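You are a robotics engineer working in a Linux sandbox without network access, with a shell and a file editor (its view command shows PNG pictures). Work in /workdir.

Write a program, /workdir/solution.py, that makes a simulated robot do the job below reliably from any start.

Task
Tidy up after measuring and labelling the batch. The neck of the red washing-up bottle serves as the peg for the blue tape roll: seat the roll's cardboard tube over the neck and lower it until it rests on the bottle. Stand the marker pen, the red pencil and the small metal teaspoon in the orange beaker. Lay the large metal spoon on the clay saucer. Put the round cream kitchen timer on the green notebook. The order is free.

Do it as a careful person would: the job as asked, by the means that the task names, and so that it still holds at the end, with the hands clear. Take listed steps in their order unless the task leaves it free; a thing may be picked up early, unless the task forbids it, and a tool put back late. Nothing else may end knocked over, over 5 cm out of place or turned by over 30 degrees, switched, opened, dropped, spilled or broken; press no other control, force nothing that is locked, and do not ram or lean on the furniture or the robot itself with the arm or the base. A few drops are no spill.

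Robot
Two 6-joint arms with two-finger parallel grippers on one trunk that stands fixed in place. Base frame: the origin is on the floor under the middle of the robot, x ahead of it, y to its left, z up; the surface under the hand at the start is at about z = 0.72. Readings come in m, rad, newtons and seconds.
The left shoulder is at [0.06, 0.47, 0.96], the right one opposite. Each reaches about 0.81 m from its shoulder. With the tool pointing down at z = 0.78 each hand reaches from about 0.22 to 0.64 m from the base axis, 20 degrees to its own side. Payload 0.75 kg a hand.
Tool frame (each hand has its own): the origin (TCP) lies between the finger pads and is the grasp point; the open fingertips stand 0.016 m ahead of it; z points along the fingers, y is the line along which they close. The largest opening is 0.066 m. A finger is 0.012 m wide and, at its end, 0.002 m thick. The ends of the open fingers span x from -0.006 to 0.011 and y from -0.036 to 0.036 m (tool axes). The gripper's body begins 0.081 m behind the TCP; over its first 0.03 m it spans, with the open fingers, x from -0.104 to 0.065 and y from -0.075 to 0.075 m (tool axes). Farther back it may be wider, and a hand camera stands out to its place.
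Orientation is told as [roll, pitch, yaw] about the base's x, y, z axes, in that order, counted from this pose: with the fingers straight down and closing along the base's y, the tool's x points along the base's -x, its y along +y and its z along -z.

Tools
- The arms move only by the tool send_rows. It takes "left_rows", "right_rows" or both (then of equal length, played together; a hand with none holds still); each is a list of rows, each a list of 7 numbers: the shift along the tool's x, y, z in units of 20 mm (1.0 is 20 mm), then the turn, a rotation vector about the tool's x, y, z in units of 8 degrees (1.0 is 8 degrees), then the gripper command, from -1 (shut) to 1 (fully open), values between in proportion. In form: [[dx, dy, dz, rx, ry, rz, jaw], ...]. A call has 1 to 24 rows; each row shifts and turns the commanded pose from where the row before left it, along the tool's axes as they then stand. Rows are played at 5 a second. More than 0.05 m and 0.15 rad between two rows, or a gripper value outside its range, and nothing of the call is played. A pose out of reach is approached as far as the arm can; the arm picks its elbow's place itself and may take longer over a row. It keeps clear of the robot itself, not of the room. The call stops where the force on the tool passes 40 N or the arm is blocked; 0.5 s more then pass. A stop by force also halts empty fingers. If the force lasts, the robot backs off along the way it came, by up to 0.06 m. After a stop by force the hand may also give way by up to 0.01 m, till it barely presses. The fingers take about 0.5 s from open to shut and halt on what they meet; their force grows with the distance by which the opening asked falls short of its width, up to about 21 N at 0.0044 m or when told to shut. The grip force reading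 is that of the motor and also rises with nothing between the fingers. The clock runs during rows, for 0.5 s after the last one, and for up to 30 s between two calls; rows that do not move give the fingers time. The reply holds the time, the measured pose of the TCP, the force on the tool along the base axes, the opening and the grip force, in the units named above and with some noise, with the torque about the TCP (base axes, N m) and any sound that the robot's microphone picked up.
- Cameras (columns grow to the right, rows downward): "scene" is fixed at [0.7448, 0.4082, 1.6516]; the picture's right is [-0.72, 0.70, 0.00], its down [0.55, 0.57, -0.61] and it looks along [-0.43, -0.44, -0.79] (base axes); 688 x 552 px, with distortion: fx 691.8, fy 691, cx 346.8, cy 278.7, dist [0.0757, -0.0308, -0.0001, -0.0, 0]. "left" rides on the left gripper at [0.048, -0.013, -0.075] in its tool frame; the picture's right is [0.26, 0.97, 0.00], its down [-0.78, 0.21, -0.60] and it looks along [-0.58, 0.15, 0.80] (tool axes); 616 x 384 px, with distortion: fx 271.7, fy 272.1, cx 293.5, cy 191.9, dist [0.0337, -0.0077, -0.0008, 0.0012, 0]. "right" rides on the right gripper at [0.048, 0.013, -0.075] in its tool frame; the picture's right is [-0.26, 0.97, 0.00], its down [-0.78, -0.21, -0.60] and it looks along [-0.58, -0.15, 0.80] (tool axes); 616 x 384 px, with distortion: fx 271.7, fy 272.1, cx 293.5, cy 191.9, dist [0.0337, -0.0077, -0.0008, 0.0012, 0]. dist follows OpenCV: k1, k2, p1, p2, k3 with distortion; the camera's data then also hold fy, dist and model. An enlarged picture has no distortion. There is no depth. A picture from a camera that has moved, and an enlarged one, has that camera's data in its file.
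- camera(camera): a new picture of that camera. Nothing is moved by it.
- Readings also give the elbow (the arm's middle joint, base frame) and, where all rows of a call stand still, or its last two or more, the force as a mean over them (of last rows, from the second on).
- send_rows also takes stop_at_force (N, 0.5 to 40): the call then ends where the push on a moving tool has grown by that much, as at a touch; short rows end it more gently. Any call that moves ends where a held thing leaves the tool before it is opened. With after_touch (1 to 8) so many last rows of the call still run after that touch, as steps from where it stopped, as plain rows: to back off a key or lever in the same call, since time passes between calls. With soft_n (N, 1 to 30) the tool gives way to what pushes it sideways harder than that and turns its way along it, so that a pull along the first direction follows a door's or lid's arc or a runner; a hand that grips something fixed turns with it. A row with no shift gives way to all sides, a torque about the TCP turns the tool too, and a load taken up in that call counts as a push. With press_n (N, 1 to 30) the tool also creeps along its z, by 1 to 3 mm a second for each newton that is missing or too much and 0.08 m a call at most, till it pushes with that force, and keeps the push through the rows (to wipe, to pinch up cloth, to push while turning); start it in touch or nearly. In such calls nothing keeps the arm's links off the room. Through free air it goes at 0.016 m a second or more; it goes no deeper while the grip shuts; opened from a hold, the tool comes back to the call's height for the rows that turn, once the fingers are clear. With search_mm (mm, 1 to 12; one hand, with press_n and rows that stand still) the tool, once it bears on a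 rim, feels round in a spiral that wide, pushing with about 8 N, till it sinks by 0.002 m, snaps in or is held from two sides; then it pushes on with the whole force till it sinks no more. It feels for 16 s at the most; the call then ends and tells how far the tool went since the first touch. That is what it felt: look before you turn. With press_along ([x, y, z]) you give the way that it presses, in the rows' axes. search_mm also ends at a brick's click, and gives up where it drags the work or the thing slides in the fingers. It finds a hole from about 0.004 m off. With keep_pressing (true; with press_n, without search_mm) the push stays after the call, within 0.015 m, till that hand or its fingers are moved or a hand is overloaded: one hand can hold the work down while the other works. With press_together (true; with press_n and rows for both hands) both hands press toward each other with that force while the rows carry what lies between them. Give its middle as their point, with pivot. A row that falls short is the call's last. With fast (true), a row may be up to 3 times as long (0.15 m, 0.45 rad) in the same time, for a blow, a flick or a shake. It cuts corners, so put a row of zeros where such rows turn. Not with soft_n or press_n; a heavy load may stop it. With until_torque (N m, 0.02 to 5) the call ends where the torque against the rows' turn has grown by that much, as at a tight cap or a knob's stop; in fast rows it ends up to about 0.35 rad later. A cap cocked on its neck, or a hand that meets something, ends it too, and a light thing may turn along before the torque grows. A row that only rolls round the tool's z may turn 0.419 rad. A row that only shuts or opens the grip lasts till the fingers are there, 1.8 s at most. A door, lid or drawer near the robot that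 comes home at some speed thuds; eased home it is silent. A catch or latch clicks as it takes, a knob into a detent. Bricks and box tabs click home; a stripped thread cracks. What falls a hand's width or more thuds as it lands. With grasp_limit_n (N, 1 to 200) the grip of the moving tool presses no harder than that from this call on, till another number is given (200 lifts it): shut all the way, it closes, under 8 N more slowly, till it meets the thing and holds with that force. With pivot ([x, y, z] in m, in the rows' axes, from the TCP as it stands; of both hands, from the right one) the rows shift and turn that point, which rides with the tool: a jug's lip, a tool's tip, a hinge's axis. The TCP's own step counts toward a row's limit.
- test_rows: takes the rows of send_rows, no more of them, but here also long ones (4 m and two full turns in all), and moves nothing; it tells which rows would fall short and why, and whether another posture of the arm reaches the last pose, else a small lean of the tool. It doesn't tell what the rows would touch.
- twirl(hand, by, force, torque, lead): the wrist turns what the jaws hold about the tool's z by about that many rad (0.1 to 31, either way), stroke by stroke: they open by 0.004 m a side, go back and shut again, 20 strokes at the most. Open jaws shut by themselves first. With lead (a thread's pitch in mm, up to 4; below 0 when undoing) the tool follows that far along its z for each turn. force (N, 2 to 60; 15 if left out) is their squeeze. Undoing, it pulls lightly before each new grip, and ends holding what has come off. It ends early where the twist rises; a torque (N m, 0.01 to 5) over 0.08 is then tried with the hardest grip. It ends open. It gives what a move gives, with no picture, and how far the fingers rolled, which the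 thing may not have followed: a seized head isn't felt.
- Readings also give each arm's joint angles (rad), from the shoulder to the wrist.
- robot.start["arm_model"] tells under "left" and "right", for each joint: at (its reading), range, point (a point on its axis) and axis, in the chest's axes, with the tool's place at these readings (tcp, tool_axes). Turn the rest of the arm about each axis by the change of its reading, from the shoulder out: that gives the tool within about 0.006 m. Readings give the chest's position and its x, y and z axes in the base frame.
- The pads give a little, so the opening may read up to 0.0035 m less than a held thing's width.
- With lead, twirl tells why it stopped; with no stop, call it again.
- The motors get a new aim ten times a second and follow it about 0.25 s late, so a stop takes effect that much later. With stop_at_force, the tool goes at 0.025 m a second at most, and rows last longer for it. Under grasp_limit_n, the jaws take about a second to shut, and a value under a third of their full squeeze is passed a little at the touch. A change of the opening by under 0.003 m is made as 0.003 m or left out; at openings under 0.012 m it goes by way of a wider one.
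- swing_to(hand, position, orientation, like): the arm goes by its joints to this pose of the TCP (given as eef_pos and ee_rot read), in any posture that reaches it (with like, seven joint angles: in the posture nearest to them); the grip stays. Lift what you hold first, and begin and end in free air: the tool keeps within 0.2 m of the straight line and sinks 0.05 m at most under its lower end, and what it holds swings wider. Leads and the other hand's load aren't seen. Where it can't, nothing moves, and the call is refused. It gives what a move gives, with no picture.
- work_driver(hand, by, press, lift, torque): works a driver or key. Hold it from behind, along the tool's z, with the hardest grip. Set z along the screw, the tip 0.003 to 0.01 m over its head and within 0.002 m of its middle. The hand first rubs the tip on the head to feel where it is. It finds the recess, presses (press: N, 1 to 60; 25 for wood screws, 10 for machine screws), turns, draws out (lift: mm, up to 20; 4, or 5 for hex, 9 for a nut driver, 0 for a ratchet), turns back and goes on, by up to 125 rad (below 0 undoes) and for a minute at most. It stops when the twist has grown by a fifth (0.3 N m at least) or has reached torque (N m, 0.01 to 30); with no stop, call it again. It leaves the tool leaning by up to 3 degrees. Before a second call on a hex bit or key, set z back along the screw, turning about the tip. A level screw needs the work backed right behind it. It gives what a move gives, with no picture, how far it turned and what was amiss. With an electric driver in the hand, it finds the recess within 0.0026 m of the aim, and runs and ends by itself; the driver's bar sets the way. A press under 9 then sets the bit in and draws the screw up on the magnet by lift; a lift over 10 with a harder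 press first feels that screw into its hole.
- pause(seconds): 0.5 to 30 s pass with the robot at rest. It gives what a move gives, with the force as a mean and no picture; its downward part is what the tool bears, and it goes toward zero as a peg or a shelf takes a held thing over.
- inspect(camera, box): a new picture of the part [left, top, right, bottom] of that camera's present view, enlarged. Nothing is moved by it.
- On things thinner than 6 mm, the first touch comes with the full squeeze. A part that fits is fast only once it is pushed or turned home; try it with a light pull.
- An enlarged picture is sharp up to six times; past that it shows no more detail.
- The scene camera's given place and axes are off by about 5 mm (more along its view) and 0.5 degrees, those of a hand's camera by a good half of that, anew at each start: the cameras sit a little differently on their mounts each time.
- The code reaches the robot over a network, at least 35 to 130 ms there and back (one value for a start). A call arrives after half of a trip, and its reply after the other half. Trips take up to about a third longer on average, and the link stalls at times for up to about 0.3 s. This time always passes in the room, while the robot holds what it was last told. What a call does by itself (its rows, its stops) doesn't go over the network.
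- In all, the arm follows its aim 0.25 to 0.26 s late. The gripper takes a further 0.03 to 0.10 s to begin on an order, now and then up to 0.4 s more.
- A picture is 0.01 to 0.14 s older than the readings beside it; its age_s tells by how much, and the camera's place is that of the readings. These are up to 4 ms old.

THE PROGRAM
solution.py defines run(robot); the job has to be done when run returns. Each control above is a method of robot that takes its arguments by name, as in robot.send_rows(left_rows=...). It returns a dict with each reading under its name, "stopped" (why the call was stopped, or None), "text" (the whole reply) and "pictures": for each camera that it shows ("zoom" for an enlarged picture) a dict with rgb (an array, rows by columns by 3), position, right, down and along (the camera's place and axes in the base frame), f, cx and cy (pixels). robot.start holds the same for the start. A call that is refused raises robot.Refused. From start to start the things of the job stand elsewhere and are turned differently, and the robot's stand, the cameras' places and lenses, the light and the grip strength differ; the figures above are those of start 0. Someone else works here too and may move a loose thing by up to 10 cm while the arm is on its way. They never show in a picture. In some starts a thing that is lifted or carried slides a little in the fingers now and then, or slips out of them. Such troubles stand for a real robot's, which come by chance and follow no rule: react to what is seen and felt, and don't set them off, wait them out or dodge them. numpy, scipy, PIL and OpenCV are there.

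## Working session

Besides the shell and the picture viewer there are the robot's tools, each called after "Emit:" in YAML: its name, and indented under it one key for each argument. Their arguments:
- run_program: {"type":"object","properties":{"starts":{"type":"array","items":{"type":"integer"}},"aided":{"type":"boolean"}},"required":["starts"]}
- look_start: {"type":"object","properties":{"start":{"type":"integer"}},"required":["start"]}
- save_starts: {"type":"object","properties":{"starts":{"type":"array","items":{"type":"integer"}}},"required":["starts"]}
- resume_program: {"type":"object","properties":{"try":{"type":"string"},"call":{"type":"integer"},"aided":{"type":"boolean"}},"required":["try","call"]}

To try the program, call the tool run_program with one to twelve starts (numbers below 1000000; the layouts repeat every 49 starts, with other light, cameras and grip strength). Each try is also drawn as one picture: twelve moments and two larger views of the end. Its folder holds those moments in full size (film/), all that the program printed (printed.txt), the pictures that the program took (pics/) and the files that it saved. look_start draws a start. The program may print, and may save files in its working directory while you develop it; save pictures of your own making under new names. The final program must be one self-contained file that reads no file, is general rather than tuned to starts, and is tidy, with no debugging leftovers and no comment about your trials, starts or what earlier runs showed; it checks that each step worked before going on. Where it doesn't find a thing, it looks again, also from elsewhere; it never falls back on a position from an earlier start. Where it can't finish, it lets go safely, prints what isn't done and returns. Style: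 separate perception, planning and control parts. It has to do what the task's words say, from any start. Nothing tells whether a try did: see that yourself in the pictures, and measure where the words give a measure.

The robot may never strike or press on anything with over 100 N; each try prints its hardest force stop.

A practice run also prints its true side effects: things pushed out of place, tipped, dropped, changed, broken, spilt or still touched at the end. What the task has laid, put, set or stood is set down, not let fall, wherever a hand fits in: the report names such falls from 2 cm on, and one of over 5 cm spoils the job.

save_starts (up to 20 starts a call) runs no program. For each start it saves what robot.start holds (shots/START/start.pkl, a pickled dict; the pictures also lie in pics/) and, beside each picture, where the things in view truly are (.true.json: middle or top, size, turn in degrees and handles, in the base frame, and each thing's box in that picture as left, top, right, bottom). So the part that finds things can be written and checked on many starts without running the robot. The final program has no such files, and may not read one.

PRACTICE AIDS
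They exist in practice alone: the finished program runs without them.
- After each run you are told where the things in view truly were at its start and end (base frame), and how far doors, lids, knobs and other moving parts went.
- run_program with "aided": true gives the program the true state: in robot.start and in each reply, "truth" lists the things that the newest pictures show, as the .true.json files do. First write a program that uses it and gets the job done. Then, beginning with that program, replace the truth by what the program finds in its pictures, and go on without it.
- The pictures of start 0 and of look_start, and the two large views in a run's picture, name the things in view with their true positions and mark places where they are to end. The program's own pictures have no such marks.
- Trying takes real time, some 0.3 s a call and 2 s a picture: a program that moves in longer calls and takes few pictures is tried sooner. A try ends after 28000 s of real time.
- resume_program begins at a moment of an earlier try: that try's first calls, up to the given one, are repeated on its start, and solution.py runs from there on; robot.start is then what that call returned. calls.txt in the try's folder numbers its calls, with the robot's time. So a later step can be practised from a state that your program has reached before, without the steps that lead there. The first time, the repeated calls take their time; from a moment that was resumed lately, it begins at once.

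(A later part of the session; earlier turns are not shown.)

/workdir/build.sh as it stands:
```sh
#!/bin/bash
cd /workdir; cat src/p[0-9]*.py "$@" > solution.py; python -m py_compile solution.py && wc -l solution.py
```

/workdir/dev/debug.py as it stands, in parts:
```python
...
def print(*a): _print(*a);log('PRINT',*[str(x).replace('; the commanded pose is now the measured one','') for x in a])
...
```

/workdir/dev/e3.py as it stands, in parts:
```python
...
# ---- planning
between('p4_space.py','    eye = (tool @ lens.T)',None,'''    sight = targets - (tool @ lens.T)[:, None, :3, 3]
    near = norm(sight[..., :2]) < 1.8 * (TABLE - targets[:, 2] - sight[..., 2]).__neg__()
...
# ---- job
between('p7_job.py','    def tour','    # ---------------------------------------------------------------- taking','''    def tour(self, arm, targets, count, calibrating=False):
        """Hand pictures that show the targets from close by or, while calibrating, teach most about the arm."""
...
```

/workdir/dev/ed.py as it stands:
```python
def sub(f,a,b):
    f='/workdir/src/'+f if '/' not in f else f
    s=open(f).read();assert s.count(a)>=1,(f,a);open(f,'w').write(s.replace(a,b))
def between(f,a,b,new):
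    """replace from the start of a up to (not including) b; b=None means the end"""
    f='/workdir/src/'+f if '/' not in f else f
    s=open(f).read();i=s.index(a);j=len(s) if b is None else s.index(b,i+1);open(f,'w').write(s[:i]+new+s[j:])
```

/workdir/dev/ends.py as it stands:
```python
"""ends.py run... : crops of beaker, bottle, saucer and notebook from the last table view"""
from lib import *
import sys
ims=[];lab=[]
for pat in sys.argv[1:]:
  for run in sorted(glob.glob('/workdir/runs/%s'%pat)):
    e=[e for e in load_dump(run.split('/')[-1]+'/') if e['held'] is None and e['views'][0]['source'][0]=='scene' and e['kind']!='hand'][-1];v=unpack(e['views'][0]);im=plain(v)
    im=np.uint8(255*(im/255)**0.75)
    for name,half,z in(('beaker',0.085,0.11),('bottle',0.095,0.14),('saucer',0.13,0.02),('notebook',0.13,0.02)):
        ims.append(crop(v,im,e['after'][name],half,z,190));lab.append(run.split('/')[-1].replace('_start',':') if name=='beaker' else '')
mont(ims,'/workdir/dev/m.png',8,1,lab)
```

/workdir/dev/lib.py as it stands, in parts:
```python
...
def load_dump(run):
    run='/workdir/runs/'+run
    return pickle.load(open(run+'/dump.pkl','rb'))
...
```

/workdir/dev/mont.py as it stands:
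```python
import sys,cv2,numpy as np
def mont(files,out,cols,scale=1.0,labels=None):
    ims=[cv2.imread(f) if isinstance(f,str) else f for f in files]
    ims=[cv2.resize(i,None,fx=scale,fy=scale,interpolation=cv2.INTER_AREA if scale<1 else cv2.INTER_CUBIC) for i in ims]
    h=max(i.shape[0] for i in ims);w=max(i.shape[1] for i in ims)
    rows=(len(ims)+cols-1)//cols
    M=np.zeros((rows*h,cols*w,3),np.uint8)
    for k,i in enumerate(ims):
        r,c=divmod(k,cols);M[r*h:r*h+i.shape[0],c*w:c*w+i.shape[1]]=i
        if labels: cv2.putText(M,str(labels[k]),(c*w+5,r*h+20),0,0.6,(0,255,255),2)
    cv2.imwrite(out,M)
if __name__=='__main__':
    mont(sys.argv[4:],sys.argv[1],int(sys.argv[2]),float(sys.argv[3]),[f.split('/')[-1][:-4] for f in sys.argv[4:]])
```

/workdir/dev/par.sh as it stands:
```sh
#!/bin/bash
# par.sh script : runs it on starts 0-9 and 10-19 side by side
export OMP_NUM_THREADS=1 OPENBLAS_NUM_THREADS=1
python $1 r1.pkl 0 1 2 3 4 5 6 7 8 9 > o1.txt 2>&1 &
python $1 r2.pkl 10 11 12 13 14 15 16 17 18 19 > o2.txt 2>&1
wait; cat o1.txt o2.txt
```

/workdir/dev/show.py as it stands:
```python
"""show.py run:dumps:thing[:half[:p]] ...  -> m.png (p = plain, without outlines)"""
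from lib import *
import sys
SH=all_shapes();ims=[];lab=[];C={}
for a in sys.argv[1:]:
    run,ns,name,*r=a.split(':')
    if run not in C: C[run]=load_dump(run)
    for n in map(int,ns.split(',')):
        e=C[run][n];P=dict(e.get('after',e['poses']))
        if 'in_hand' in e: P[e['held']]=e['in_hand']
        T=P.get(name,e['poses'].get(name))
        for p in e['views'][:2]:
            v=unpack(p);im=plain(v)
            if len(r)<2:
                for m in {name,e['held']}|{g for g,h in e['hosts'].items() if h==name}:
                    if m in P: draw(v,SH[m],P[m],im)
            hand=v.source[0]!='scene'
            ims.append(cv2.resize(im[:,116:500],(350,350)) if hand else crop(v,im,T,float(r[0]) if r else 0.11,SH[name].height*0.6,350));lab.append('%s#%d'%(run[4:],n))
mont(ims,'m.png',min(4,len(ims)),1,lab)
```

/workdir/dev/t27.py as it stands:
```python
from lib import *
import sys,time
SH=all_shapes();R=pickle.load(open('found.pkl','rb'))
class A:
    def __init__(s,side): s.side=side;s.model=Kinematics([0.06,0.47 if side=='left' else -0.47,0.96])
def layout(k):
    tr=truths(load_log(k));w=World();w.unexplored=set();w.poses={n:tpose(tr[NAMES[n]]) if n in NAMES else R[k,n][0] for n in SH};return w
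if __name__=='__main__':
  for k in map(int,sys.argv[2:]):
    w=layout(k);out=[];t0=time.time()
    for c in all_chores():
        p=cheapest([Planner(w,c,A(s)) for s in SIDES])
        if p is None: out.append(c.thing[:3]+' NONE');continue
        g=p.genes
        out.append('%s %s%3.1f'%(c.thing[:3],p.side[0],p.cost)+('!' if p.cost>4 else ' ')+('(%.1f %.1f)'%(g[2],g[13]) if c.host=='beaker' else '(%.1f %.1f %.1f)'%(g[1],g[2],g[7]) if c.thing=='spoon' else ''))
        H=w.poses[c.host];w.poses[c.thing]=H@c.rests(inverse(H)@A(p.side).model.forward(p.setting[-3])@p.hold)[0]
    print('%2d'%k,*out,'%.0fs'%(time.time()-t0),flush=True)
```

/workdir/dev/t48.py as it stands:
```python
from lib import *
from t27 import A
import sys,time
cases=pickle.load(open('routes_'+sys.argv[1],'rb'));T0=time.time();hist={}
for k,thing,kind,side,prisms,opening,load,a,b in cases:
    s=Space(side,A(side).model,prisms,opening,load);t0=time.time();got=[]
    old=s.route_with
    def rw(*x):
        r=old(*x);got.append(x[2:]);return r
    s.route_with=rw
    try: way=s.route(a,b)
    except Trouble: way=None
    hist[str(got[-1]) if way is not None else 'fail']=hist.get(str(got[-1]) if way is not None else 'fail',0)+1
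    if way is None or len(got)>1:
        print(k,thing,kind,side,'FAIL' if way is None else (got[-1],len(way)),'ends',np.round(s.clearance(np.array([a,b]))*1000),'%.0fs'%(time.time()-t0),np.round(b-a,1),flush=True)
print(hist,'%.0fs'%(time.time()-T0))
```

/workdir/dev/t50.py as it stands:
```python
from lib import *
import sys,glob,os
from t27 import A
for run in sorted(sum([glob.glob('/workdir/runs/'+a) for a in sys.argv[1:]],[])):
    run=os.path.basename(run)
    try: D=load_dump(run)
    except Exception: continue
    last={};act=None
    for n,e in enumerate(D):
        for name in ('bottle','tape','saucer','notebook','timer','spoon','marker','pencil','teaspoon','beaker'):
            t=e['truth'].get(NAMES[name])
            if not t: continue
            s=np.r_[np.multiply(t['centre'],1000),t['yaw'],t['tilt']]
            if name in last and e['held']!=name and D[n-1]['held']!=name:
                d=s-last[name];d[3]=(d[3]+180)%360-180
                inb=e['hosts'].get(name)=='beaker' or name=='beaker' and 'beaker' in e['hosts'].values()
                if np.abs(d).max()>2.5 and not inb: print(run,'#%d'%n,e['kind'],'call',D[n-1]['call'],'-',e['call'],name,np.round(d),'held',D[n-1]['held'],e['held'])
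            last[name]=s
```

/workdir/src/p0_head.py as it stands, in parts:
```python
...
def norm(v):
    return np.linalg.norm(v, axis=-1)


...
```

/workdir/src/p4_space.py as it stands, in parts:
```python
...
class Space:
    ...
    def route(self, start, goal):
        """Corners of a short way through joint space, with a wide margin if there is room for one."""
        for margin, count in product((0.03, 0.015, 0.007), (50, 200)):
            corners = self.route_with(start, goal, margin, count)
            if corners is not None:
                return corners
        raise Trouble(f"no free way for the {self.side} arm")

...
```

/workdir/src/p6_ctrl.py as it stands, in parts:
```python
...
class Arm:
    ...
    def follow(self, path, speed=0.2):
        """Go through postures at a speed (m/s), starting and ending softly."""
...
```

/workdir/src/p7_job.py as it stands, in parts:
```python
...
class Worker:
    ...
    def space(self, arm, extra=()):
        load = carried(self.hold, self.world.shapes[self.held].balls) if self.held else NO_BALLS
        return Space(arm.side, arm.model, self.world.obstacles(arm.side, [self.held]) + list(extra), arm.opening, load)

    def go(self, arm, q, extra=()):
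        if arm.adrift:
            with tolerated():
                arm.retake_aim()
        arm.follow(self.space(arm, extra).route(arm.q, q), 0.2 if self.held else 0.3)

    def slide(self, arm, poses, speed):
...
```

View /workdir/dev/m.png

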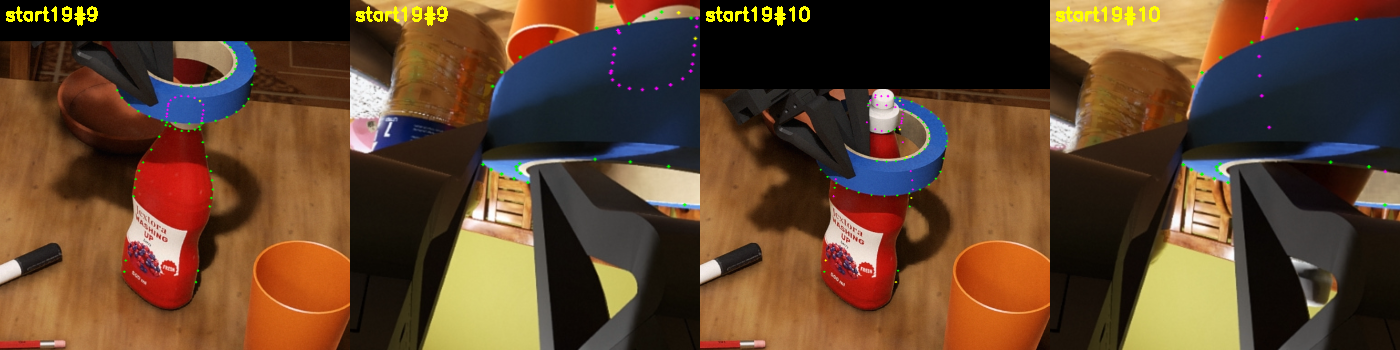

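```bash
cd /workdir/dev && cat > e1.py <<'EOF'
from ed import *
f='p4_space.py'
sub(f,"product((0.03, 0.015, 0.007), (50, 200))","product((0.045, 0.03, 0.018, 0.008), (50, 200))")
sub('p7_job.py',"        arm.follow(self.space(arm, extra).route(arm.q, q), 0.2 if self.held else 0.3)\n",
"        for corner in self.space(arm, extra).route(arm.q, q):\n            arm.follow([corner], 0.2 if self.held else 0.3)\n")
EOF
python e1.py; ./par.sh t48.py
```

```text
8 teaspoon to right ((0.045, 200), 8) ends [72. 26.] 0s [ 0.7  1.9 -1.3 -0.1 -0.4  1.1]
{'(0.045, 50)': 179, '(0.045, 200)': 1} 6s
15 spoon carry left ((0.045, 200), 3) ends [41. 33.] 1s [ 0.7 -0.1  0.2 -0.  -0.3  0. ]
17 spoon carry left ((0.03, 50), 4) ends [38. 44.] 2s [ 0.5  0.1 -0.3  0.1  0.2 -1.5]
{'(0.045, 50)': 175, '(0.045, 200)': 1, '(0.03, 50)': 1} 13s
```

```bash
cd /workdir/dev && cat > t51.py <<'EOF'
from lib import *
import sys,glob,os
for run in sorted(sum([glob.glob('/workdir/runs/'+a) for a in sys.argv[1:]],[])):
    run=os.path.basename(run)
    try: D=load_dump(run)
    except Exception: continue
    out=[];last=None;who=None
    for n,e in enumerate(D):
        t=e['truth'].get('orange beaker')
        if not t: continue
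        s=np.r_[np.multiply(t['centre'][:2],1000),t['yaw'],t['tilt']]
        if last is not None:
            d=s-last;d[2]=(d[2]+180)%360-180
            if np.abs(d).max()>2.5: out.append('#%d %s%s d%.0f y%+.0f t%+.0f'%(n,e['held'] or who,'' if e['held'] else '(after)',norm(d[:2]),d[2],d[3]))
        last=s;who=e['held'] or who
    print(run,*out,sep='  ')
EOF
python t51.py '018*' '019*' '020*' '022*' '028*'; cd ..; ./build.sh dev/debug.py
```

```text
018_start12
018_start17
018_start4  #34 pencil(after) d7 y+3 t+0
018_start6  #47 pencil d19 y-14 t+0  #57 pencil d14 y-13 t+0
019_start0
019_start1  #42 marker d4 y-1 t+0
019_start7
019_start8
020_start10
020_start11
020_start13
020_start14
020_start9
022_start15
022_start16  #31 pencil d23 y+14 t+0
022_start2  #35 pencil d15 y-8 t+0
022_start3
022_start5
028_start18
028_start19
028_start53
028_start54
028_start55
2195 solution.py
```

Emit:
run_program:
  starts: [61,66,57,62,68]
  aided: true

```text
start 61: the program ran to its end; ended at 523 s after 365 calls; force stops 0; side effects: none; picture: runs/029_start61/film.png
truly, at the start (base frame, m): kitchen timer middle [0.488, -0.21, 0.737], turned -16.0 degrees; notebook middle [0.295, -0.28, 0.726], turned -135.0 degrees; spoon middle [0.239, 0.223, 0.729], turned 97.0 degrees; plant saucer middle [0.466, 0.349, 0.734], turned -89.0 degrees; marker pen middle [0.246, 0.02, 0.729], turned 103.0 degrees; orange beaker middle [0.62, 0.065, 0.778], turned -80.0 degrees; pencil middle [0.37, 0.075, 0.724], turned -153.0 degrees; teaspoon middle [0.473, -0.086, 0.727], turned -25.0 degrees; masking tape middle [0.391, 0.193, 0.732], turned 177.0 degrees; washing-up liquid middle [0.56, 0.197, 0.832], turned 0.0 degrees; dial middle [0.488, -0.21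, 0.768], turned to 0.0 degrees (shut 0.0, open 355.0)
truly, at the end (base frame, m): kitchen timer middle [0.296, -0.284, 0.75], turned 45.0 degrees; notebook middle [0.295, -0.28, 0.726], turned -135.0 degrees; spoon middle [0.426, 0.334, 0.747], turned 11.0 degrees; plant saucer middle [0.466, 0.349, 0.734], turned -89.0 degrees; marker pen middle [0.614, 0.055, 0.789], turned 54.0 degrees; orange beaker middle [0.62, 0.065, 0.778], turned -80.0 degrees; pencil middle [0.636, 0.063, 0.798], turned 142.0 degrees; teaspoon middle [0.599, 0.047, 0.79], turned 43.0 degrees; masking tape middle [0.563, 0.196, 0.858], turned 171.0 degrees; washing-up liquid middle [0.56, 0.197, 0.832], turned 1.0 degrees; dial middle [0.296, -0.284, 0.781], turned to 0.0 degrees (shut 0.0, open 355.0)
truly, parts that move: dial turns from 0 (shut) to 355 (open) degrees: 0 at the start, 0 to 0 on the way, 0 at the end

start 66: the program ran to its end; ended at 738 s after 529 calls; force stops 0; side effects: none; picture: runs/029_start66/film.png
truly, at the start (base frame, m): kitchen timer middle [0.443, -0.092, 0.737], turned 115.0 degrees; notebook middle [0.353, -0.319, 0.726], turned -38.0 degrees; spoon middle [0.261, 0.135, 0.729], turned -91.0 degrees; plant saucer middle [0.531, 0.34, 0.734], turned -10.0 degrees; marker pen middle [0.493, 0.068, 0.729], turned 167.0 degrees; orange beaker middle [0.638, 0.054, 0.778], turned -113.0 degrees; pencil middle [0.297, -0.005, 0.724], turned 16.0 degrees; teaspoon middle [0.283, -0.099, 0.727], turned 1.0 degrees; masking tape middle [0.358, 0.186, 0.732], turned 173.0 degrees; washing-up liquid middle [0.527, 0.184, 0.832], turned -27.0 degrees; dial middle [0.443, -0.092, 0.768], turned to 0.0 degrees (shut 0.0, open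 355.0)
truly, at the end (base frame, m): kitchen timer middle [0.354, -0.32, 0.75], turned 39.0 degrees; notebook middle [0.353, -0.319, 0.726], turned -38.0 degrees; spoon middle [0.491, 0.334, 0.746], turned 10.0 degrees; plant saucer middle [0.531, 0.34, 0.734], turned -10.0 degrees; marker pen middle [0.639, 0.049, 0.786], turned -62.0 degrees; orange beaker middle [0.638, 0.054, 0.778], turned -113.0 degrees; pencil middle [0.659, 0.046, 0.801], turned -69.0 degrees; teaspoon middle [0.632, 0.035, 0.79], turned 77.0 degrees; masking tape middle [0.526, 0.183, 0.86], turned 113.0 degrees; washing-up liquid middle [0.527, 0.184, 0.832], turned -27.0 degrees; dial middle [0.354, -0.32, 0.781], turned to 0.0 degrees (shut 0.0, open 355.0)
truly, parts that move: dial turns from 0 (shut) to 355 (open) degrees: 0 at the start, 0 to 0 on the way, 0 at the end
the left arm was stopped: stopped in row 6 (left hand): the held thing left the tool; the commanded pose is now the measured one
the right arm was stopped: stopped in row 6 (right hand): the held thing left the tool; the commanded pose is now the measured one

start 57: the program ran to its end; ended at 916 s after 604 calls; force stops 0; side effects: none; picture: runs/029_start57/film.png
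truly, at the start (base frame, m): kitchen timer middle [0.472, -0.186, 0.737], turned -175.0 degrees; notebook middle [0.345, -0.325, 0.726], turned -88.0 degrees; spoon middle [0.26, 0.18, 0.729], turned -90.0 degrees; plant saucer middle [0.376, 0.35, 0.734], turned 89.0 degrees; marker pen middle [0.367, 0.074, 0.729], turned -10.0 degrees; orange beaker middle [0.552, 0.028, 0.778], turned -1.0 degrees; pencil middle [0.372, -0.073, 0.724], turned 93.0 degrees; teaspoon middle [0.474, -0.092, 0.727], turned 155.0 degrees; masking tape middle [0.4, 0.173, 0.732], turned -179.0 degrees; washing-up liquid middle [0.5, 0.183, 0.832], turned 90.0 degrees; dial middle [0.472, -0.186, 0.768], turned to 0.0 degrees (shut 0.0, open 355.0)
truly, at the end (base frame, m): kitchen timer middle [0.344, -0.323, 0.75], turned 127.0 degrees; notebook middle [0.345, -0.325, 0.726], turned -88.0 degrees; spoon middle [0.338, 0.335, 0.746], turned 22.0 degrees; plant saucer middle [0.376, 0.35, 0.734], turned 89.0 degrees; marker pen middle [0.565, 0.032, 0.789], turned 173.0 degrees; orange beaker middle [0.553, 0.029, 0.778], turned -1.0 degrees; pencil middle [0.55, 0.048, 0.8], turned 58.0 degrees; teaspoon middle [0.554, 0.03, 0.786], turned -111.0 degrees; masking tape middle [0.494, 0.181, 0.858], turned 159.0 degrees; washing-up liquid middle [0.499, 0.183, 0.832], turned 89.0 degrees; dial middle [0.344, -0.323, 0.781], turned to 0.0 degrees (shut 0.0, open 355.0)
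truly, parts that move: dial turns from 0 (shut) to 355 (open) degrees: 0 at the start, 0 to 0 on the way, 0 at the end
the right hand did not get the teaspoon
the right hand did not get the teaspoon
the right hand did not get the teaspoon
the right hand did not get the teaspoon
the right arm was stopped: stopped in row 4 (right hand): the held thing left the tool; the commanded pose is now the measured one

start 62: the program ran to its end; ended at 589 s after 388 calls; force stops 0; side effects: none; picture: runs/029_start62/film.png
truly, at the start (base frame, m): kitchen timer middle [0.544, -0.348, 0.737], turned 122.0 degrees; notebook middle [0.303, -0.459, 0.726], turned -46.0 degrees; spoon middle [0.236, 0.01, 0.729], turned 77.0 degrees; plant saucer middle [0.498, 0.244, 0.734], turned -90.0 degrees; marker pen middle [0.354, -0.029, 0.729], turned -132.0 degrees; orange beaker middle [0.574, -0.105, 0.778], turned 163.0 degrees; pencil middle [0.38, -0.12, 0.724], turned 0.0 degrees; teaspoon middle [0.41, -0.193, 0.727], turned -141.0 degrees; masking tape middle [0.37, 0.1, 0.732], turned -90.0 degrees; washing-up liquid middle [0.565, 0.024, 0.832], turned 108.0 degrees
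truly, at the end (base frame, m): kitchen timer middle [0.305, -0.456, 0.75], turned 41.0 degrees; notebook middle [0.303, -0.459, 0.726], turned -46.0 degrees; spoon middle [0.484, 0.205, 0.747], turned 79.0 degrees; plant saucer middle [0.498, 0.244, 0.734], turned -90.0 degrees; marker pen middle [0.593, -0.111, 0.791], turned 30.0 degrees; orange beaker middle [0.575, -0.104, 0.778], turned 163.0 degrees; pencil middle [0.577, -0.118, 0.798], turned 114.0 degrees; teaspoon middle [0.585, -0.099, 0.787], turned -142.0 degrees; masking tape middle [0.562, 0.025, 0.859], turned -93.0 degrees; washing-up liquid middle [0.565, 0.024, 0.832], turned 108.0 degrees; dial middle [0.305, -0.456, 0.781], turned to 0.1 degrees (shut 0.0, open 355.0)
truly, parts that move: dial turns from 0 (shut) to 355 (open) degrees: 0 at the start, 0 to 0.1 on the way, 0.1 at the end
the spoon is not where it was

start 68: the program ran to its end; ended at 527 s after 386 calls; force stops 0; side effects: none; picture: runs/029_start68/film.png
truly, at the start (base frame, m): kitchen timer middle [0.452, -0.285, 0.737], turned -88.0 degrees; notebook middle [0.349, -0.46, 0.726], turned 71.0 degrees; spoon middle [0.238, 0.061, 0.729], turned -101.0 degrees; plant saucer middle [0.465, 0.257, 0.734], turned -8.0 degrees; marker pen middle [0.368, -0.028, 0.729], turned 41.0 degrees; orange beaker middle [0.637, -0.099, 0.778], turned 160.0 degrees; pencil middle [0.354, -0.121, 0.724], turned -169.0 degrees; teaspoon middle [0.265, -0.191, 0.727], turned 5.0 degrees; masking tape middle [0.37, 0.1, 0.732], turned -90.0 degrees; washing-up liquid middle [0.517, -0.01, 0.832], turned -45.0 degrees; dial middle [0.452, -0.285, 0.768], turned to 0.0 degrees (shut 0.0, open 355.0); white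 bottle cap middle [0.731, -0.307, 1.099], turned -46.0 degrees; big vinegar bottle middle [0.731, -0.307, 0.913], turned -46.0 degrees
truly, at the end (base frame, m): kitchen timer middle [0.35, -0.456, 0.75], turned -145.0 degrees; notebook middle [0.349, -0.46, 0.726], turned 71.0 degrees; spoon middle [0.435, 0.283, 0.746], turned -37.0 degrees; plant saucer middle [0.465, 0.257, 0.734], turned -8.0 degrees; marker pen middle [0.637, -0.102, 0.787], turned 8.0 degrees; orange beaker middle [0.642, -0.09, 0.778], turned 158.0 degrees; pencil middle [0.641, -0.096, 0.802], turned 115.0 degrees; teaspoon middle [0.647, -0.086, 0.785], turned -147.0 degrees; masking tape middle [0.515, -0.01, 0.859], turned -126.0 degrees; washing-up liquid middle [0.517, -0.01, 0.832], turned -45.0 degrees; dial middle [0.35, -0.456, 0.781], turned to 0.0 degrees (shut 0.0, open 355.0)
truly, parts that move: dial turns from 0 (shut) to 355 (open) degrees: 0 at the start, 0 to 0 on the way, 0 at the end
```

```bash
cd /workdir && for k in 57 66; do echo "== $k"; grep -v "track.* moved [0-3]\.[0-9]  $" runs/029_start$k/log.txt | cut -c1-150; done; grep -h "confirm tape" runs/029*/log.txt; cd dev && python t50.py '029*'; python t51.py '029*'; python ends.py '029_*'
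```

```text
== 57
  32    retake left moved -0,0,-1
 229 PLAN timer  right 0.3 [0.89 0.65 0.76]
 255    shut call 91 w 60.6 tcp 463,-182,28
 258    take call 92 w 60.6 true 470,-185,59 yaw -175.0 tilt 1 
 267   #4 in hand 0.95 resid -0,-2,0 tilt+0
 286    set_down call 106 w  true 344,-323,30 yaw 127.0 tilt 0 thought 340,-325,43
 297   #6 confirm timer 0.77 at 339,-324,13 yaw 92 moved 0.8  
 299 PLAN tape  left 1.6 [0.22 0.9  0.03]
 330    shut call 131 w 18.4 tcp 351,179,21
 332    take call 132 w 18.4 true 393,175,52 yaw 177.0 tilt 1 
 349   #9 in hand 0.98 resid -4,0,-2 tilt+1 -> shift -2,-3,-1 swing 1 resid 0,0,-2 tilt-1
 376    set_down call 152 w  true 494,181,138 yaw 159.0 tilt 19 thought 497,180,140
 386   #11 confirm tape  tilt 19 0.65 at 493,176,128 yaw 85 moved 10.4  true 494,181,138 yaw 159.0 tilt 19
 389 PLAN spoon  left 0.3 [0.55 0.42 0.19]
 421    shut call 175 w 10.0 tcp 260,226,18
 424    take call 176 w 10.0 true 258,184,53 yaw -90.0 tilt 1 
 438   #14 in hand 0.94 resid -2,1,-4 tilt+4 -> shift 2,2,6 swing 2 resid 0,0,2 tilt+2
 458    set_down call 191 w  true 338,335,26 yaw 22.0 tilt 9 thought 337,333,23
 467   #16 confirm spoon 0.83 at 338,332,15 yaw 23 moved 2.8  
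 472 PLAN teaspoon  right 1.2 [0.37 0.26 0.06]
 519    shut call 227 w 0.0 tcp 520,-111,22
 519 PRINT the right hand did not get the teaspoon
 538   #19 track teaspoon here 0.16/0.9 other 0.90 by 13 at 475,-81,0 yaw 156 moved 13.3  true 480,-80,7 yaw 163.0 tilt 18
 570   #20 refine teaspoon s 0.61/3.1 at 475,-83,0 yaw 161 moved 6.3  true 480,-80,7 yaw 163.0 tilt 18
 575 PLAN teaspoon  right 2.3 [0.35 0.03 0.01]
 610    shut call 277 w 0.0 tcp 524,-99,23
 610 PRINT the right hand did not get the teaspoon
 629   #23 track teaspoon here 0.52/0.6 other 0.91 by 7 at 477,-78,0 yaw 154 moved 6.6  true 481,-77,7 yaw 161.0 tilt 18
 631    retake right moved -0,0,-0
 667   #24 refine teaspoon s 0.67/3.0 at 475,-79,0 yaw 157 moved 3.4  
 682 PLAN teaspoon  right 3.5 [0.45 0.   0.34]
 731    shut call 339 w 0.0 tcp 522,-97,20
 731 PRINT the right hand did not get the teaspoon
 766 PLAN teaspoon  right 3.4 [0.29 0.04 0.02]
 814    shut call 380 w 0.0 tcp 524,-102,19
 814 PRINT the right hand did not get the teaspoon
 847 PLAN teaspoon  right 3.8 [0.46 0.03 0.62]
 899    shut call 421 w 7.3 tcp 518,-103,17
 903    take call 422 w 7.3 true 472,-85,44 yaw 156.0 tilt 10 
 906 PRINT the right arm was stopped: stopped in row 4 (right hand): the held thing left the tool
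 909    retake right moved -1,-1,-3
 926   #33 track teaspoon here 0.48/0.6 other 0.78 by 12 at 486,-86,0 yaw 157 moved 11.6  true 491,-84,7 yaw 159.0 tilt 0
 931 PLAN marker  left 0.4 [0.54 0.54 0.19]
 958    shut call 457 w 15.8 tcp 310,80,23
 961    take call 458 w 15.6 true 363,75,47 yaw -10.0 tilt 1 
 975   #36 in hand 0.93 resid 0,1,0 tilt-0 -> shift -1,2,0 swing -0 resid 1,3,1 tilt+0
 994    set_down call 476 w  true 564,31,69 yaw 171.0 tilt 67 thought 557,27,65
1017 PLAN pencil  right 0.8 [0.35 0.45 0.44]
1050    shut call 509 w 6.0 tcp 363,-21,16
1052    take call 510 w 5.8 true 368,-77,43 yaw 94.0 tilt 3 
1063   #41 in hand 0.93 resid -1,1,0 tilt+1
1084    set_down call 528 w  true 550,45,79 yaw 66.0 tilt 63 thought 566,33,80
1130   #44 refine teaspoon s 0.78/2.9 at 486,-85,0 yaw 158 moved 1.6  
1146 PLAN teaspoon  right 5.3 [0.24 0.06 0.03]
1193    shut call 570 w 8.1 tcp 528,-106,16
1197    take call 571 w 8.1 true 484,-90,42 yaw 158.0 tilt 2 
1215   #47 in hand 0.94 resid 2,0,3 tilt+3 -> shift 1,1,3 swing 1 resid -1,-1,2 tilt+2
1239    set_down call 591 w  true 554,30,66 yaw -111.0 tilt 63 thought 564,18,69
1257 end, calls 604 MB 502
== 66
 116    retake right moved -0,0,0
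 225 PLAN timer  right 0.3 [0.94 0.64 0.59]
 253    shut call 88 w 60.6 tcp 438,-89,27
 255    take call 89 w 60.6 true 438,-100,50 yaw 115.0 tilt 2 
 264   #4 in hand 0.87 resid 1,-2,-5 tilt+1 -> shift 3,1,3 swing -0 resid 1,-2,-1 tilt+1
 281    set_down call 104 w  true 354,-320,30 yaw 39.0 tilt 0 thought 356,-318,43
 293   #6 confirm timer 0.82 at 355,-318,13 yaw 142 moved 1.1  
 296 PLAN tape  left 1.7 [0.65 0.1  0.3 ]
 325    shut call 131 w 18.9 tcp 396,158,23
 327 PRINT the left arm was stopped: stopped in row 6 (left hand): the held thing left the tool
 330    retake left moved -0,1,-1
 373   #10 refine tape s 0.79/2.1 at 357,190,0 yaw 0 moved 3.8  
 375 PLAN tape  left 1.7 [0.67 0.14 0.21]
 406    shut call 186 w 18.1 tcp 398,165,22
 409    take call 187 w 18.1 true 354,192,52 yaw 165.0 tilt 1 
 422   #13 in hand 0.99 resid 0,-2,-1 tilt+0 -> shift -1,2,0 swing 0 resid 0,0,0 tilt+0
 447    set_down call 205 w  true 526,183,140 yaw 113.0 tilt 2 thought 527,184,140
 466   #15 confirm tape 0 tilt 2 0.90 at 526,183,128 yaw 162 moved 1.5  
 468 PLAN spoon  left 0.3 [0.53 0.42 0.17]
 492    shut call 233 w 10.1 tcp 264,184,17
 495    take call 234 w 10.1 true 257,139,51 yaw -91.0 tilt 1 
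 511   #18 in hand 0.91 resid -1,0,-5 tilt+3 -> shift -1,1,3 swing 0 resid -1,-1,-1 tilt+3
 529    set_down call 252 w  true 491,334,26 yaw 10.0 tilt 9 thought 492,333,23
 540   #20 confirm spoon 0.75 at 494,336,15 yaw 13 moved 6.9  true 491,334,26 yaw 10.0 tilt 9
 548 PLAN teaspoon  none
 555 PLAN teaspoon relay none
 560 PLAN teaspoon relay none
 561 PLAN teaspoon relay right 1.0 [0.29 0.61 1.  ]
 564 PLAN teaspoon  right 0.9 [0.73 0.51 0.12]
 595    shut call 274 w 7.4 tcp 250,-101,16
 598    take call 275 w 7.4 true 279,-106,45 yaw 2.0 tilt 1 
 608   #23 in hand 0.94 resid 0,0,1 tilt-1 -> shift -2,-0,-1 swing -0 resid -1,0,0 tilt-0
 626    set_down call 291 w  true 426,-39,7 yaw 18.0 tilt 0 thought 427,-38,6
 685   #25 refine teaspoon s 0.73/3.4 at 430,-37,0 yaw 19 moved 3.3  
 687 PLAN teaspoon  right 0.8 [0.74 0.48 0.11]
 717    shut call 333 w 8.0 tcp 369,-56,15
 720    take call 334 w 8.0 true 422,-42,38 yaw 20.0 tilt 3 
 723 PRINT the right arm was stopped: stopped in row 6 (right hand): the held thing left the tool
 727    retake right moved -0,-0,-3
 744   #28 track teaspoon here 0.14/1.0 other 0.77 by 14 at 428,-24,0 yaw 12 moved 13.9  true 425,-29,7 yaw 12.0 tilt 18
 792   #29 refine teaspoon s 0.68/3.0 at 427,-29,0 yaw 10 moved 4.5  true 425,-29,7 yaw 12.0 tilt 18
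 794 PLAN teaspoon  right 0.8 [0.74 0.52 0.09]
 826    shut call 384 w 7.5 tcp 366,-39,15
 829    take call 385 w 7.5 true 420,-35,41 yaw 11.0 tilt 19 
 844   #32 in hand 0.90 resid -0,2,1 tilt+1 -> shift 1,2,-1 swing 1 resid 2,2,2 tilt+2
 866    set_down call 403 w  true 628,37,70 yaw 65.0 tilt 82 thought 626,36,70
 886 PLAN marker  left 0.8 [0.72 0.53 0.1 ]
 920    shut call 442 w 19.0 tcp 431,81,17
 922    take call 443 w 18.9 true 489,70,44 yaw 168.0 tilt 2 
 937   #37 in hand 0.96 resid -0,-0,0 tilt-1 -> shift 1,1,1 swing 0 resid -1,-1,2 tilt-0
 955    set_down call 460 w  true 641,51,67 yaw -57.0 tilt 61 thought 641,47,65
 974 PLAN pencil  left 1.4 [0.46 0.33 0.08]
1006    shut call 497 w 5.9 tcp 363,17,16
1009    take call 498 w 5.9 true 294,-2,43 yaw 16.0 tilt 3 
1022   #42 in hand 1.00 resid 0,0,1 tilt+1
1041    set_down call 517 w  true 659,46,81 yaw -69.0 tilt 72 thought 661,43,83
1042    retake left moved -1,-1,-5
1057 end, calls 529 MB 555
 386   #11 confirm tape  tilt 19 0.65 at 493,176,128 yaw 85 moved 10.4  true 494,181,138 yaw 159.0 tilt 19
 404   #12 confirm tape  tilt 10 0.89 at 561,194,128 yaw -8 moved 4.8  true 563,196,138 yaw 171.0 tilt 10
 371   #11 confirm tape  tilt 11 0.78 at 563,25,128 yaw 98 moved 8.6  true 562,25,139 yaw -93.0 tilt 11
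 466   #15 confirm tape 0 tilt 2 0.90 at 526,183,128 yaw 162 moved 1.5  
 378   #11 confirm tape 0 tilt 4 0.88 at 516,-11,128 yaw 148 moved 0.9  
029_start57 #19 track call 219 - 242 teaspoon [ 6. 12.  0.  8. 18.] held None None
029_start57 #23 track call 270 - 292 teaspoon [ 1.  3.  0. -2.  0.] held None None
029_start57 #27 track call 330 - 354 teaspoon [-2. -4.  0. -1. -5.] held None None
029_start57 #30 track call 372 - 395 teaspoon [1. 4. 0. 0. 5.] held None None
029_start57 #33 track call 410 - 440 teaspoon [ 11.  -7.   0.  -1. -18.] held None None
029_start62 #12 track call 166 - 170 spoon [67.  2.  0.  2. 17.] held None None
029_start66 #9 track call 126 - 146 tape [-2.  3.  0. -9.  0.] held None None
029_start66 #28 track call 328 - 349 teaspoon [-1. 10.  0. -6. 18.] held None None
029_start57
029_start61
029_start62
029_start66
029_start68  #25 marker d10 y+0 t+0
```

View /workdir/dev/m.png

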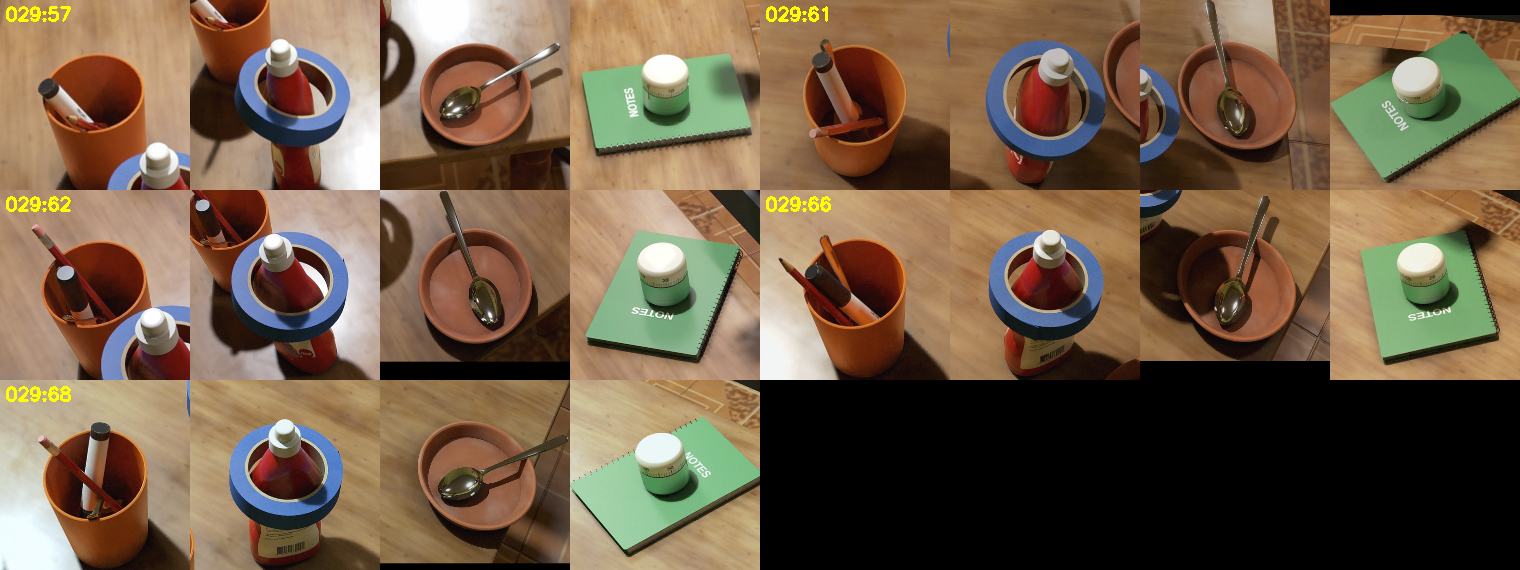

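```bash
cd /workdir && sed -n 215,230p runs/029_start57/calls.txt | tr '\n' ';'; cat > solution.py <<'EOF'
import numpy as np
def run(robot):
    s=robot.start
    print('tcp',s['right_eef_pos'],s['right_ee_rot'],s['right_contact_force'],s['right_gripper_width'],s['right_joint angles'])
EOF
cd dev; python show.py 029_start57:18,22:teaspoon:0.09
```

```text
215 351.5 s send_rows;216 352.3 s send_rows;217 353.2 s send_rows;218 353.3 s camera;219 354.1 s inspect;220 356.6 s send_rows;221 357.5 s send_rows;222 358.3 s send_rows;223 359.1 s send_rows;224 360.1 s send_rows;225 360.9 s send_rows;226 362.2 s send_rows;227 363.4 s send_rows;228 364.6 s send_rows;229 366.1 s send_rows;230 367.6 s send_rows;
```

View /workdir/dev/m.png

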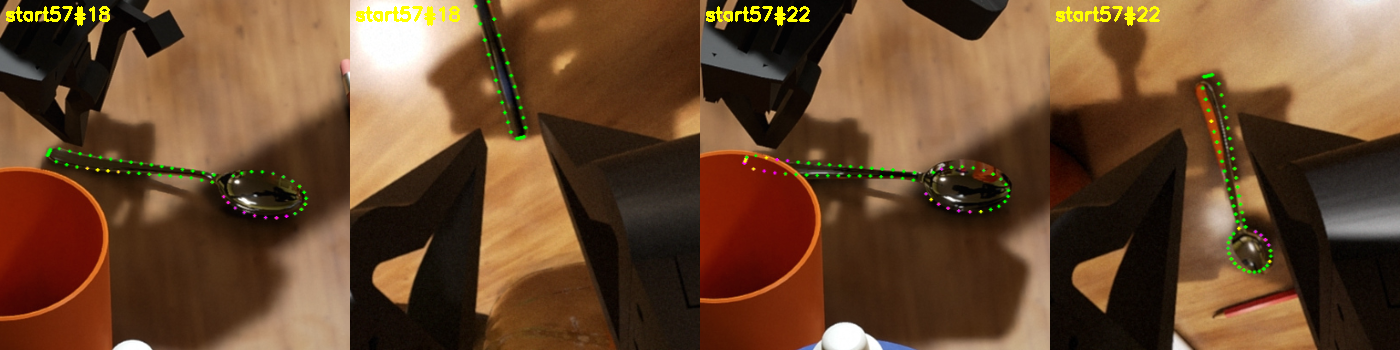

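Emit:
resume_program:
  try: "029_start57"
  call: 224

```text
start 57: the program ran to its end; ended at 360 s after 0 calls; force stops 0; side effects: none; picture: runs/030_start57/film.png
truly, at the start (base frame, m): kitchen timer middle [0.472, -0.186, 0.737], turned -175.0 degrees; notebook middle [0.345, -0.325, 0.726], turned -88.0 degrees; spoon middle [0.26, 0.18, 0.729], turned -90.0 degrees; plant saucer middle [0.376, 0.35, 0.734], turned 89.0 degrees; marker pen middle [0.367, 0.074, 0.729], turned -10.0 degrees; orange beaker middle [0.552, 0.028, 0.778], turned -1.0 degrees; pencil middle [0.372, -0.073, 0.724], turned 93.0 degrees; teaspoon middle [0.474, -0.092, 0.727], turned 155.0 degrees; masking tape middle [0.4, 0.173, 0.732], turned -179.0 degrees; washing-up liquid middle [0.5, 0.183, 0.832], turned 90.0 degrees; dial middle [0.472, -0.186, 0.768], turned to 0.0 degrees (shut 0.0, open 355.0)
truly, at the end (base frame, m): kitchen timer middle [0.344, -0.323, 0.75], turned 127.0 degrees; notebook middle [0.345, -0.325, 0.726], turned -88.0 degrees; spoon middle [0.338, 0.335, 0.746], turned 22.0 degrees; plant saucer middle [0.376, 0.35, 0.734], turned 89.0 degrees; marker pen middle [0.367, 0.074, 0.729], turned -10.0 degrees; orange beaker middle [0.552, 0.028, 0.778], turned -1.0 degrees; pencil middle [0.372, -0.073, 0.724], turned 93.0 degrees; teaspoon middle [0.474, -0.092, 0.727], turned 155.0 degrees; masking tape middle [0.494, 0.181, 0.858], turned 159.0 degrees; washing-up liquid middle [0.499, 0.183, 0.832], turned 89.0 degrees; big vinegar bottle middle [0.731, -0.207, 0.913], turned -46.0 degrees; dial middle [0.344, -0.323, 0.781], turned to 0.0 degrees (shut 0.0, open 355.0); wide funnel middle [0.86, 0.1, 0.788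], turned -90.0 degrees; steel basin middle [0.7, -0.5, 0.773], turned -90.0 degrees; white bottle cap middle [0.731, -0.207, 1.099], turned -46.0 degrees
truly, parts that move: dial turns from 0 (shut) to 355 (open) degrees: 0 at the start, 0 to 0 on the way, 0 at the end
tcp [0.5214, -0.1062, 0.7391] [0.103, -0.087, -0.407] [-15.7, -13.0, 9.0] 0.0241 [0.677, 1.035, 0.0, 0.965, -0.033, 1.011, 1.096]
```

Emit:
resume_program:
  try: "029_start57"
  call: 225

```text
start 57: the program ran to its end; ended at 361 s after 0 calls; force stops 0; side effects: none; picture: runs/031_start57/film.png
truly, at the start (base frame, m): kitchen timer middle [0.472, -0.186, 0.737], turned -175.0 degrees; notebook middle [0.345, -0.325, 0.726], turned -88.0 degrees; spoon middle [0.26, 0.18, 0.729], turned -90.0 degrees; plant saucer middle [0.376, 0.35, 0.734], turned 89.0 degrees; marker pen middle [0.367, 0.074, 0.729], turned -10.0 degrees; orange beaker middle [0.552, 0.028, 0.778], turned -1.0 degrees; pencil middle [0.372, -0.073, 0.724], turned 93.0 degrees; teaspoon middle [0.474, -0.092, 0.727], turned 155.0 degrees; masking tape middle [0.4, 0.173, 0.732], turned -179.0 degrees; washing-up liquid middle [0.5, 0.183, 0.832], turned 90.0 degrees; dial middle [0.472, -0.186, 0.768], turned to 0.0 degrees (shut 0.0, open 355.0)
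truly, at the end (base frame, m): kitchen timer middle [0.344, -0.323, 0.75], turned 127.0 degrees; notebook middle [0.345, -0.325, 0.726], turned -88.0 degrees; spoon middle [0.338, 0.335, 0.746], turned 22.0 degrees; plant saucer middle [0.376, 0.35, 0.734], turned 89.0 degrees; marker pen middle [0.367, 0.074, 0.729], turned -10.0 degrees; orange beaker middle [0.552, 0.028, 0.778], turned -1.0 degrees; pencil middle [0.372, -0.073, 0.724], turned 93.0 degrees; teaspoon middle [0.474, -0.092, 0.727], turned 155.0 degrees; masking tape middle [0.494, 0.181, 0.858], turned 159.0 degrees; washing-up liquid middle [0.499, 0.183, 0.832], turned 89.0 degrees; big vinegar bottle middle [0.731, -0.207, 0.913], turned -46.0 degrees; dial middle [0.344, -0.323, 0.781], turned to 0.0 degrees (shut 0.0, open 355.0); wide funnel middle [0.86, 0.1, 0.788], turned -90.0 degrees; steel basin middle [0.7, -0.5, 0.773], turned -90.0 degrees; white bottle cap middle [0.731, -0.207, 1.099], turned -46.0 degrees
truly, parts that move: dial turns from 0 (shut) to 355 (open) degrees: 0 at the start, 0 to 0 on the way, 0 at the end
tcp [0.5207, -0.1043, 0.7396] [0.107, -0.081, -0.41] [-1.8, -1.6, 0.7] 0.024 [0.679, 1.037, 0.0, 0.96, -0.024, 1.012, 1.094]
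```

```bash
cd /workdir && cat > solution.py <<'EOF'
import numpy as np
def run(robot):
    j=2*0.024/0.066-1
    for k in range(6):
        s=robot.send_rows(right_rows=[[0,0,0.15,0,0,0,j]])
        print('tcp',s['right_eef_pos'],s['right_contact_force'],s['right_joint angles'],s['stopped'])
        if s['stopped']: break
EOF
```

```text
(no output)
```

Emit:
resume_program:
  try: "029_start57"
  call: 224

```text
start 57: the program ran to its end; ended at 363 s after 3 calls; force stops 1, the hardest at 40 N; side effects: none; picture: runs/032_start57/film.png
truly, at the start (base frame, m): kitchen timer middle [0.472, -0.186, 0.737], turned -175.0 degrees; notebook middle [0.345, -0.325, 0.726], turned -88.0 degrees; spoon middle [0.26, 0.18, 0.729], turned -90.0 degrees; plant saucer middle [0.376, 0.35, 0.734], turned 89.0 degrees; marker pen middle [0.367, 0.074, 0.729], turned -10.0 degrees; orange beaker middle [0.552, 0.028, 0.778], turned -1.0 degrees; pencil middle [0.372, -0.073, 0.724], turned 93.0 degrees; teaspoon middle [0.474, -0.092, 0.727], turned 155.0 degrees; masking tape middle [0.4, 0.173, 0.732], turned -179.0 degrees; washing-up liquid middle [0.5, 0.183, 0.832], turned 90.0 degrees; dial middle [0.472, -0.186, 0.768], turned to 0.0 degrees (shut 0.0, open 355.0)
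truly, at the end (base frame, m): kitchen timer middle [0.344, -0.323, 0.75], turned 127.0 degrees; notebook middle [0.345, -0.325, 0.726], turned -88.0 degrees; spoon middle [0.338, 0.335, 0.746], turned 22.0 degrees; plant saucer middle [0.376, 0.35, 0.734], turned 89.0 degrees; marker pen middle [0.367, 0.074, 0.729], turned -10.0 degrees; orange beaker middle [0.552, 0.028, 0.778], turned -1.0 degrees; pencil middle [0.372, -0.073, 0.724], turned 93.0 degrees; teaspoon middle [0.474, -0.092, 0.727], turned 155.0 degrees; masking tape middle [0.494, 0.181, 0.858], turned 159.0 degrees; washing-up liquid middle [0.499, 0.183, 0.832], turned 89.0 degrees; big vinegar bottle middle [0.731, -0.207, 0.913], turned -46.0 degrees; dial middle [0.344, -0.323, 0.781], turned to 0.0 degrees (shut 0.0, open 355.0); wide funnel middle [0.86, 0.1, 0.788], turned -90.0 degrees; steel basin middle [0.7, -0.5, 0.773], turned -90.0 degrees; white bottle cap middle [0.731, -0.207, 1.099], turned -46.0 degrees
truly, parts that move: dial turns from 0 (shut) to 355 (open) degrees: 0 at the start, 0 to 0 on the way, 0 at the end
tcp [0.5217, -0.1058, 0.739] [-23.6, -18.8, 12.9] [0.677, 1.037, 0.0, 0.962, -0.035, 1.011, 1.096] None
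tcp [0.522, -0.1054, 0.7388] [-26.3, -21.2, 16.8] [0.677, 1.042, 0.0, 0.951, -0.035, 1.019, 1.096] None
tcp [0.5217, -0.1059, 0.7389] [-8.0, -6.2, 1.8] [0.679, 1.045, 0.0, 0.944, -0.035, 1.03, 1.096] stopped in row 1 (right hand): the force on the tool passed its limit at 40 N (the readings are from after the stop); the commanded pose is now the measured one
```

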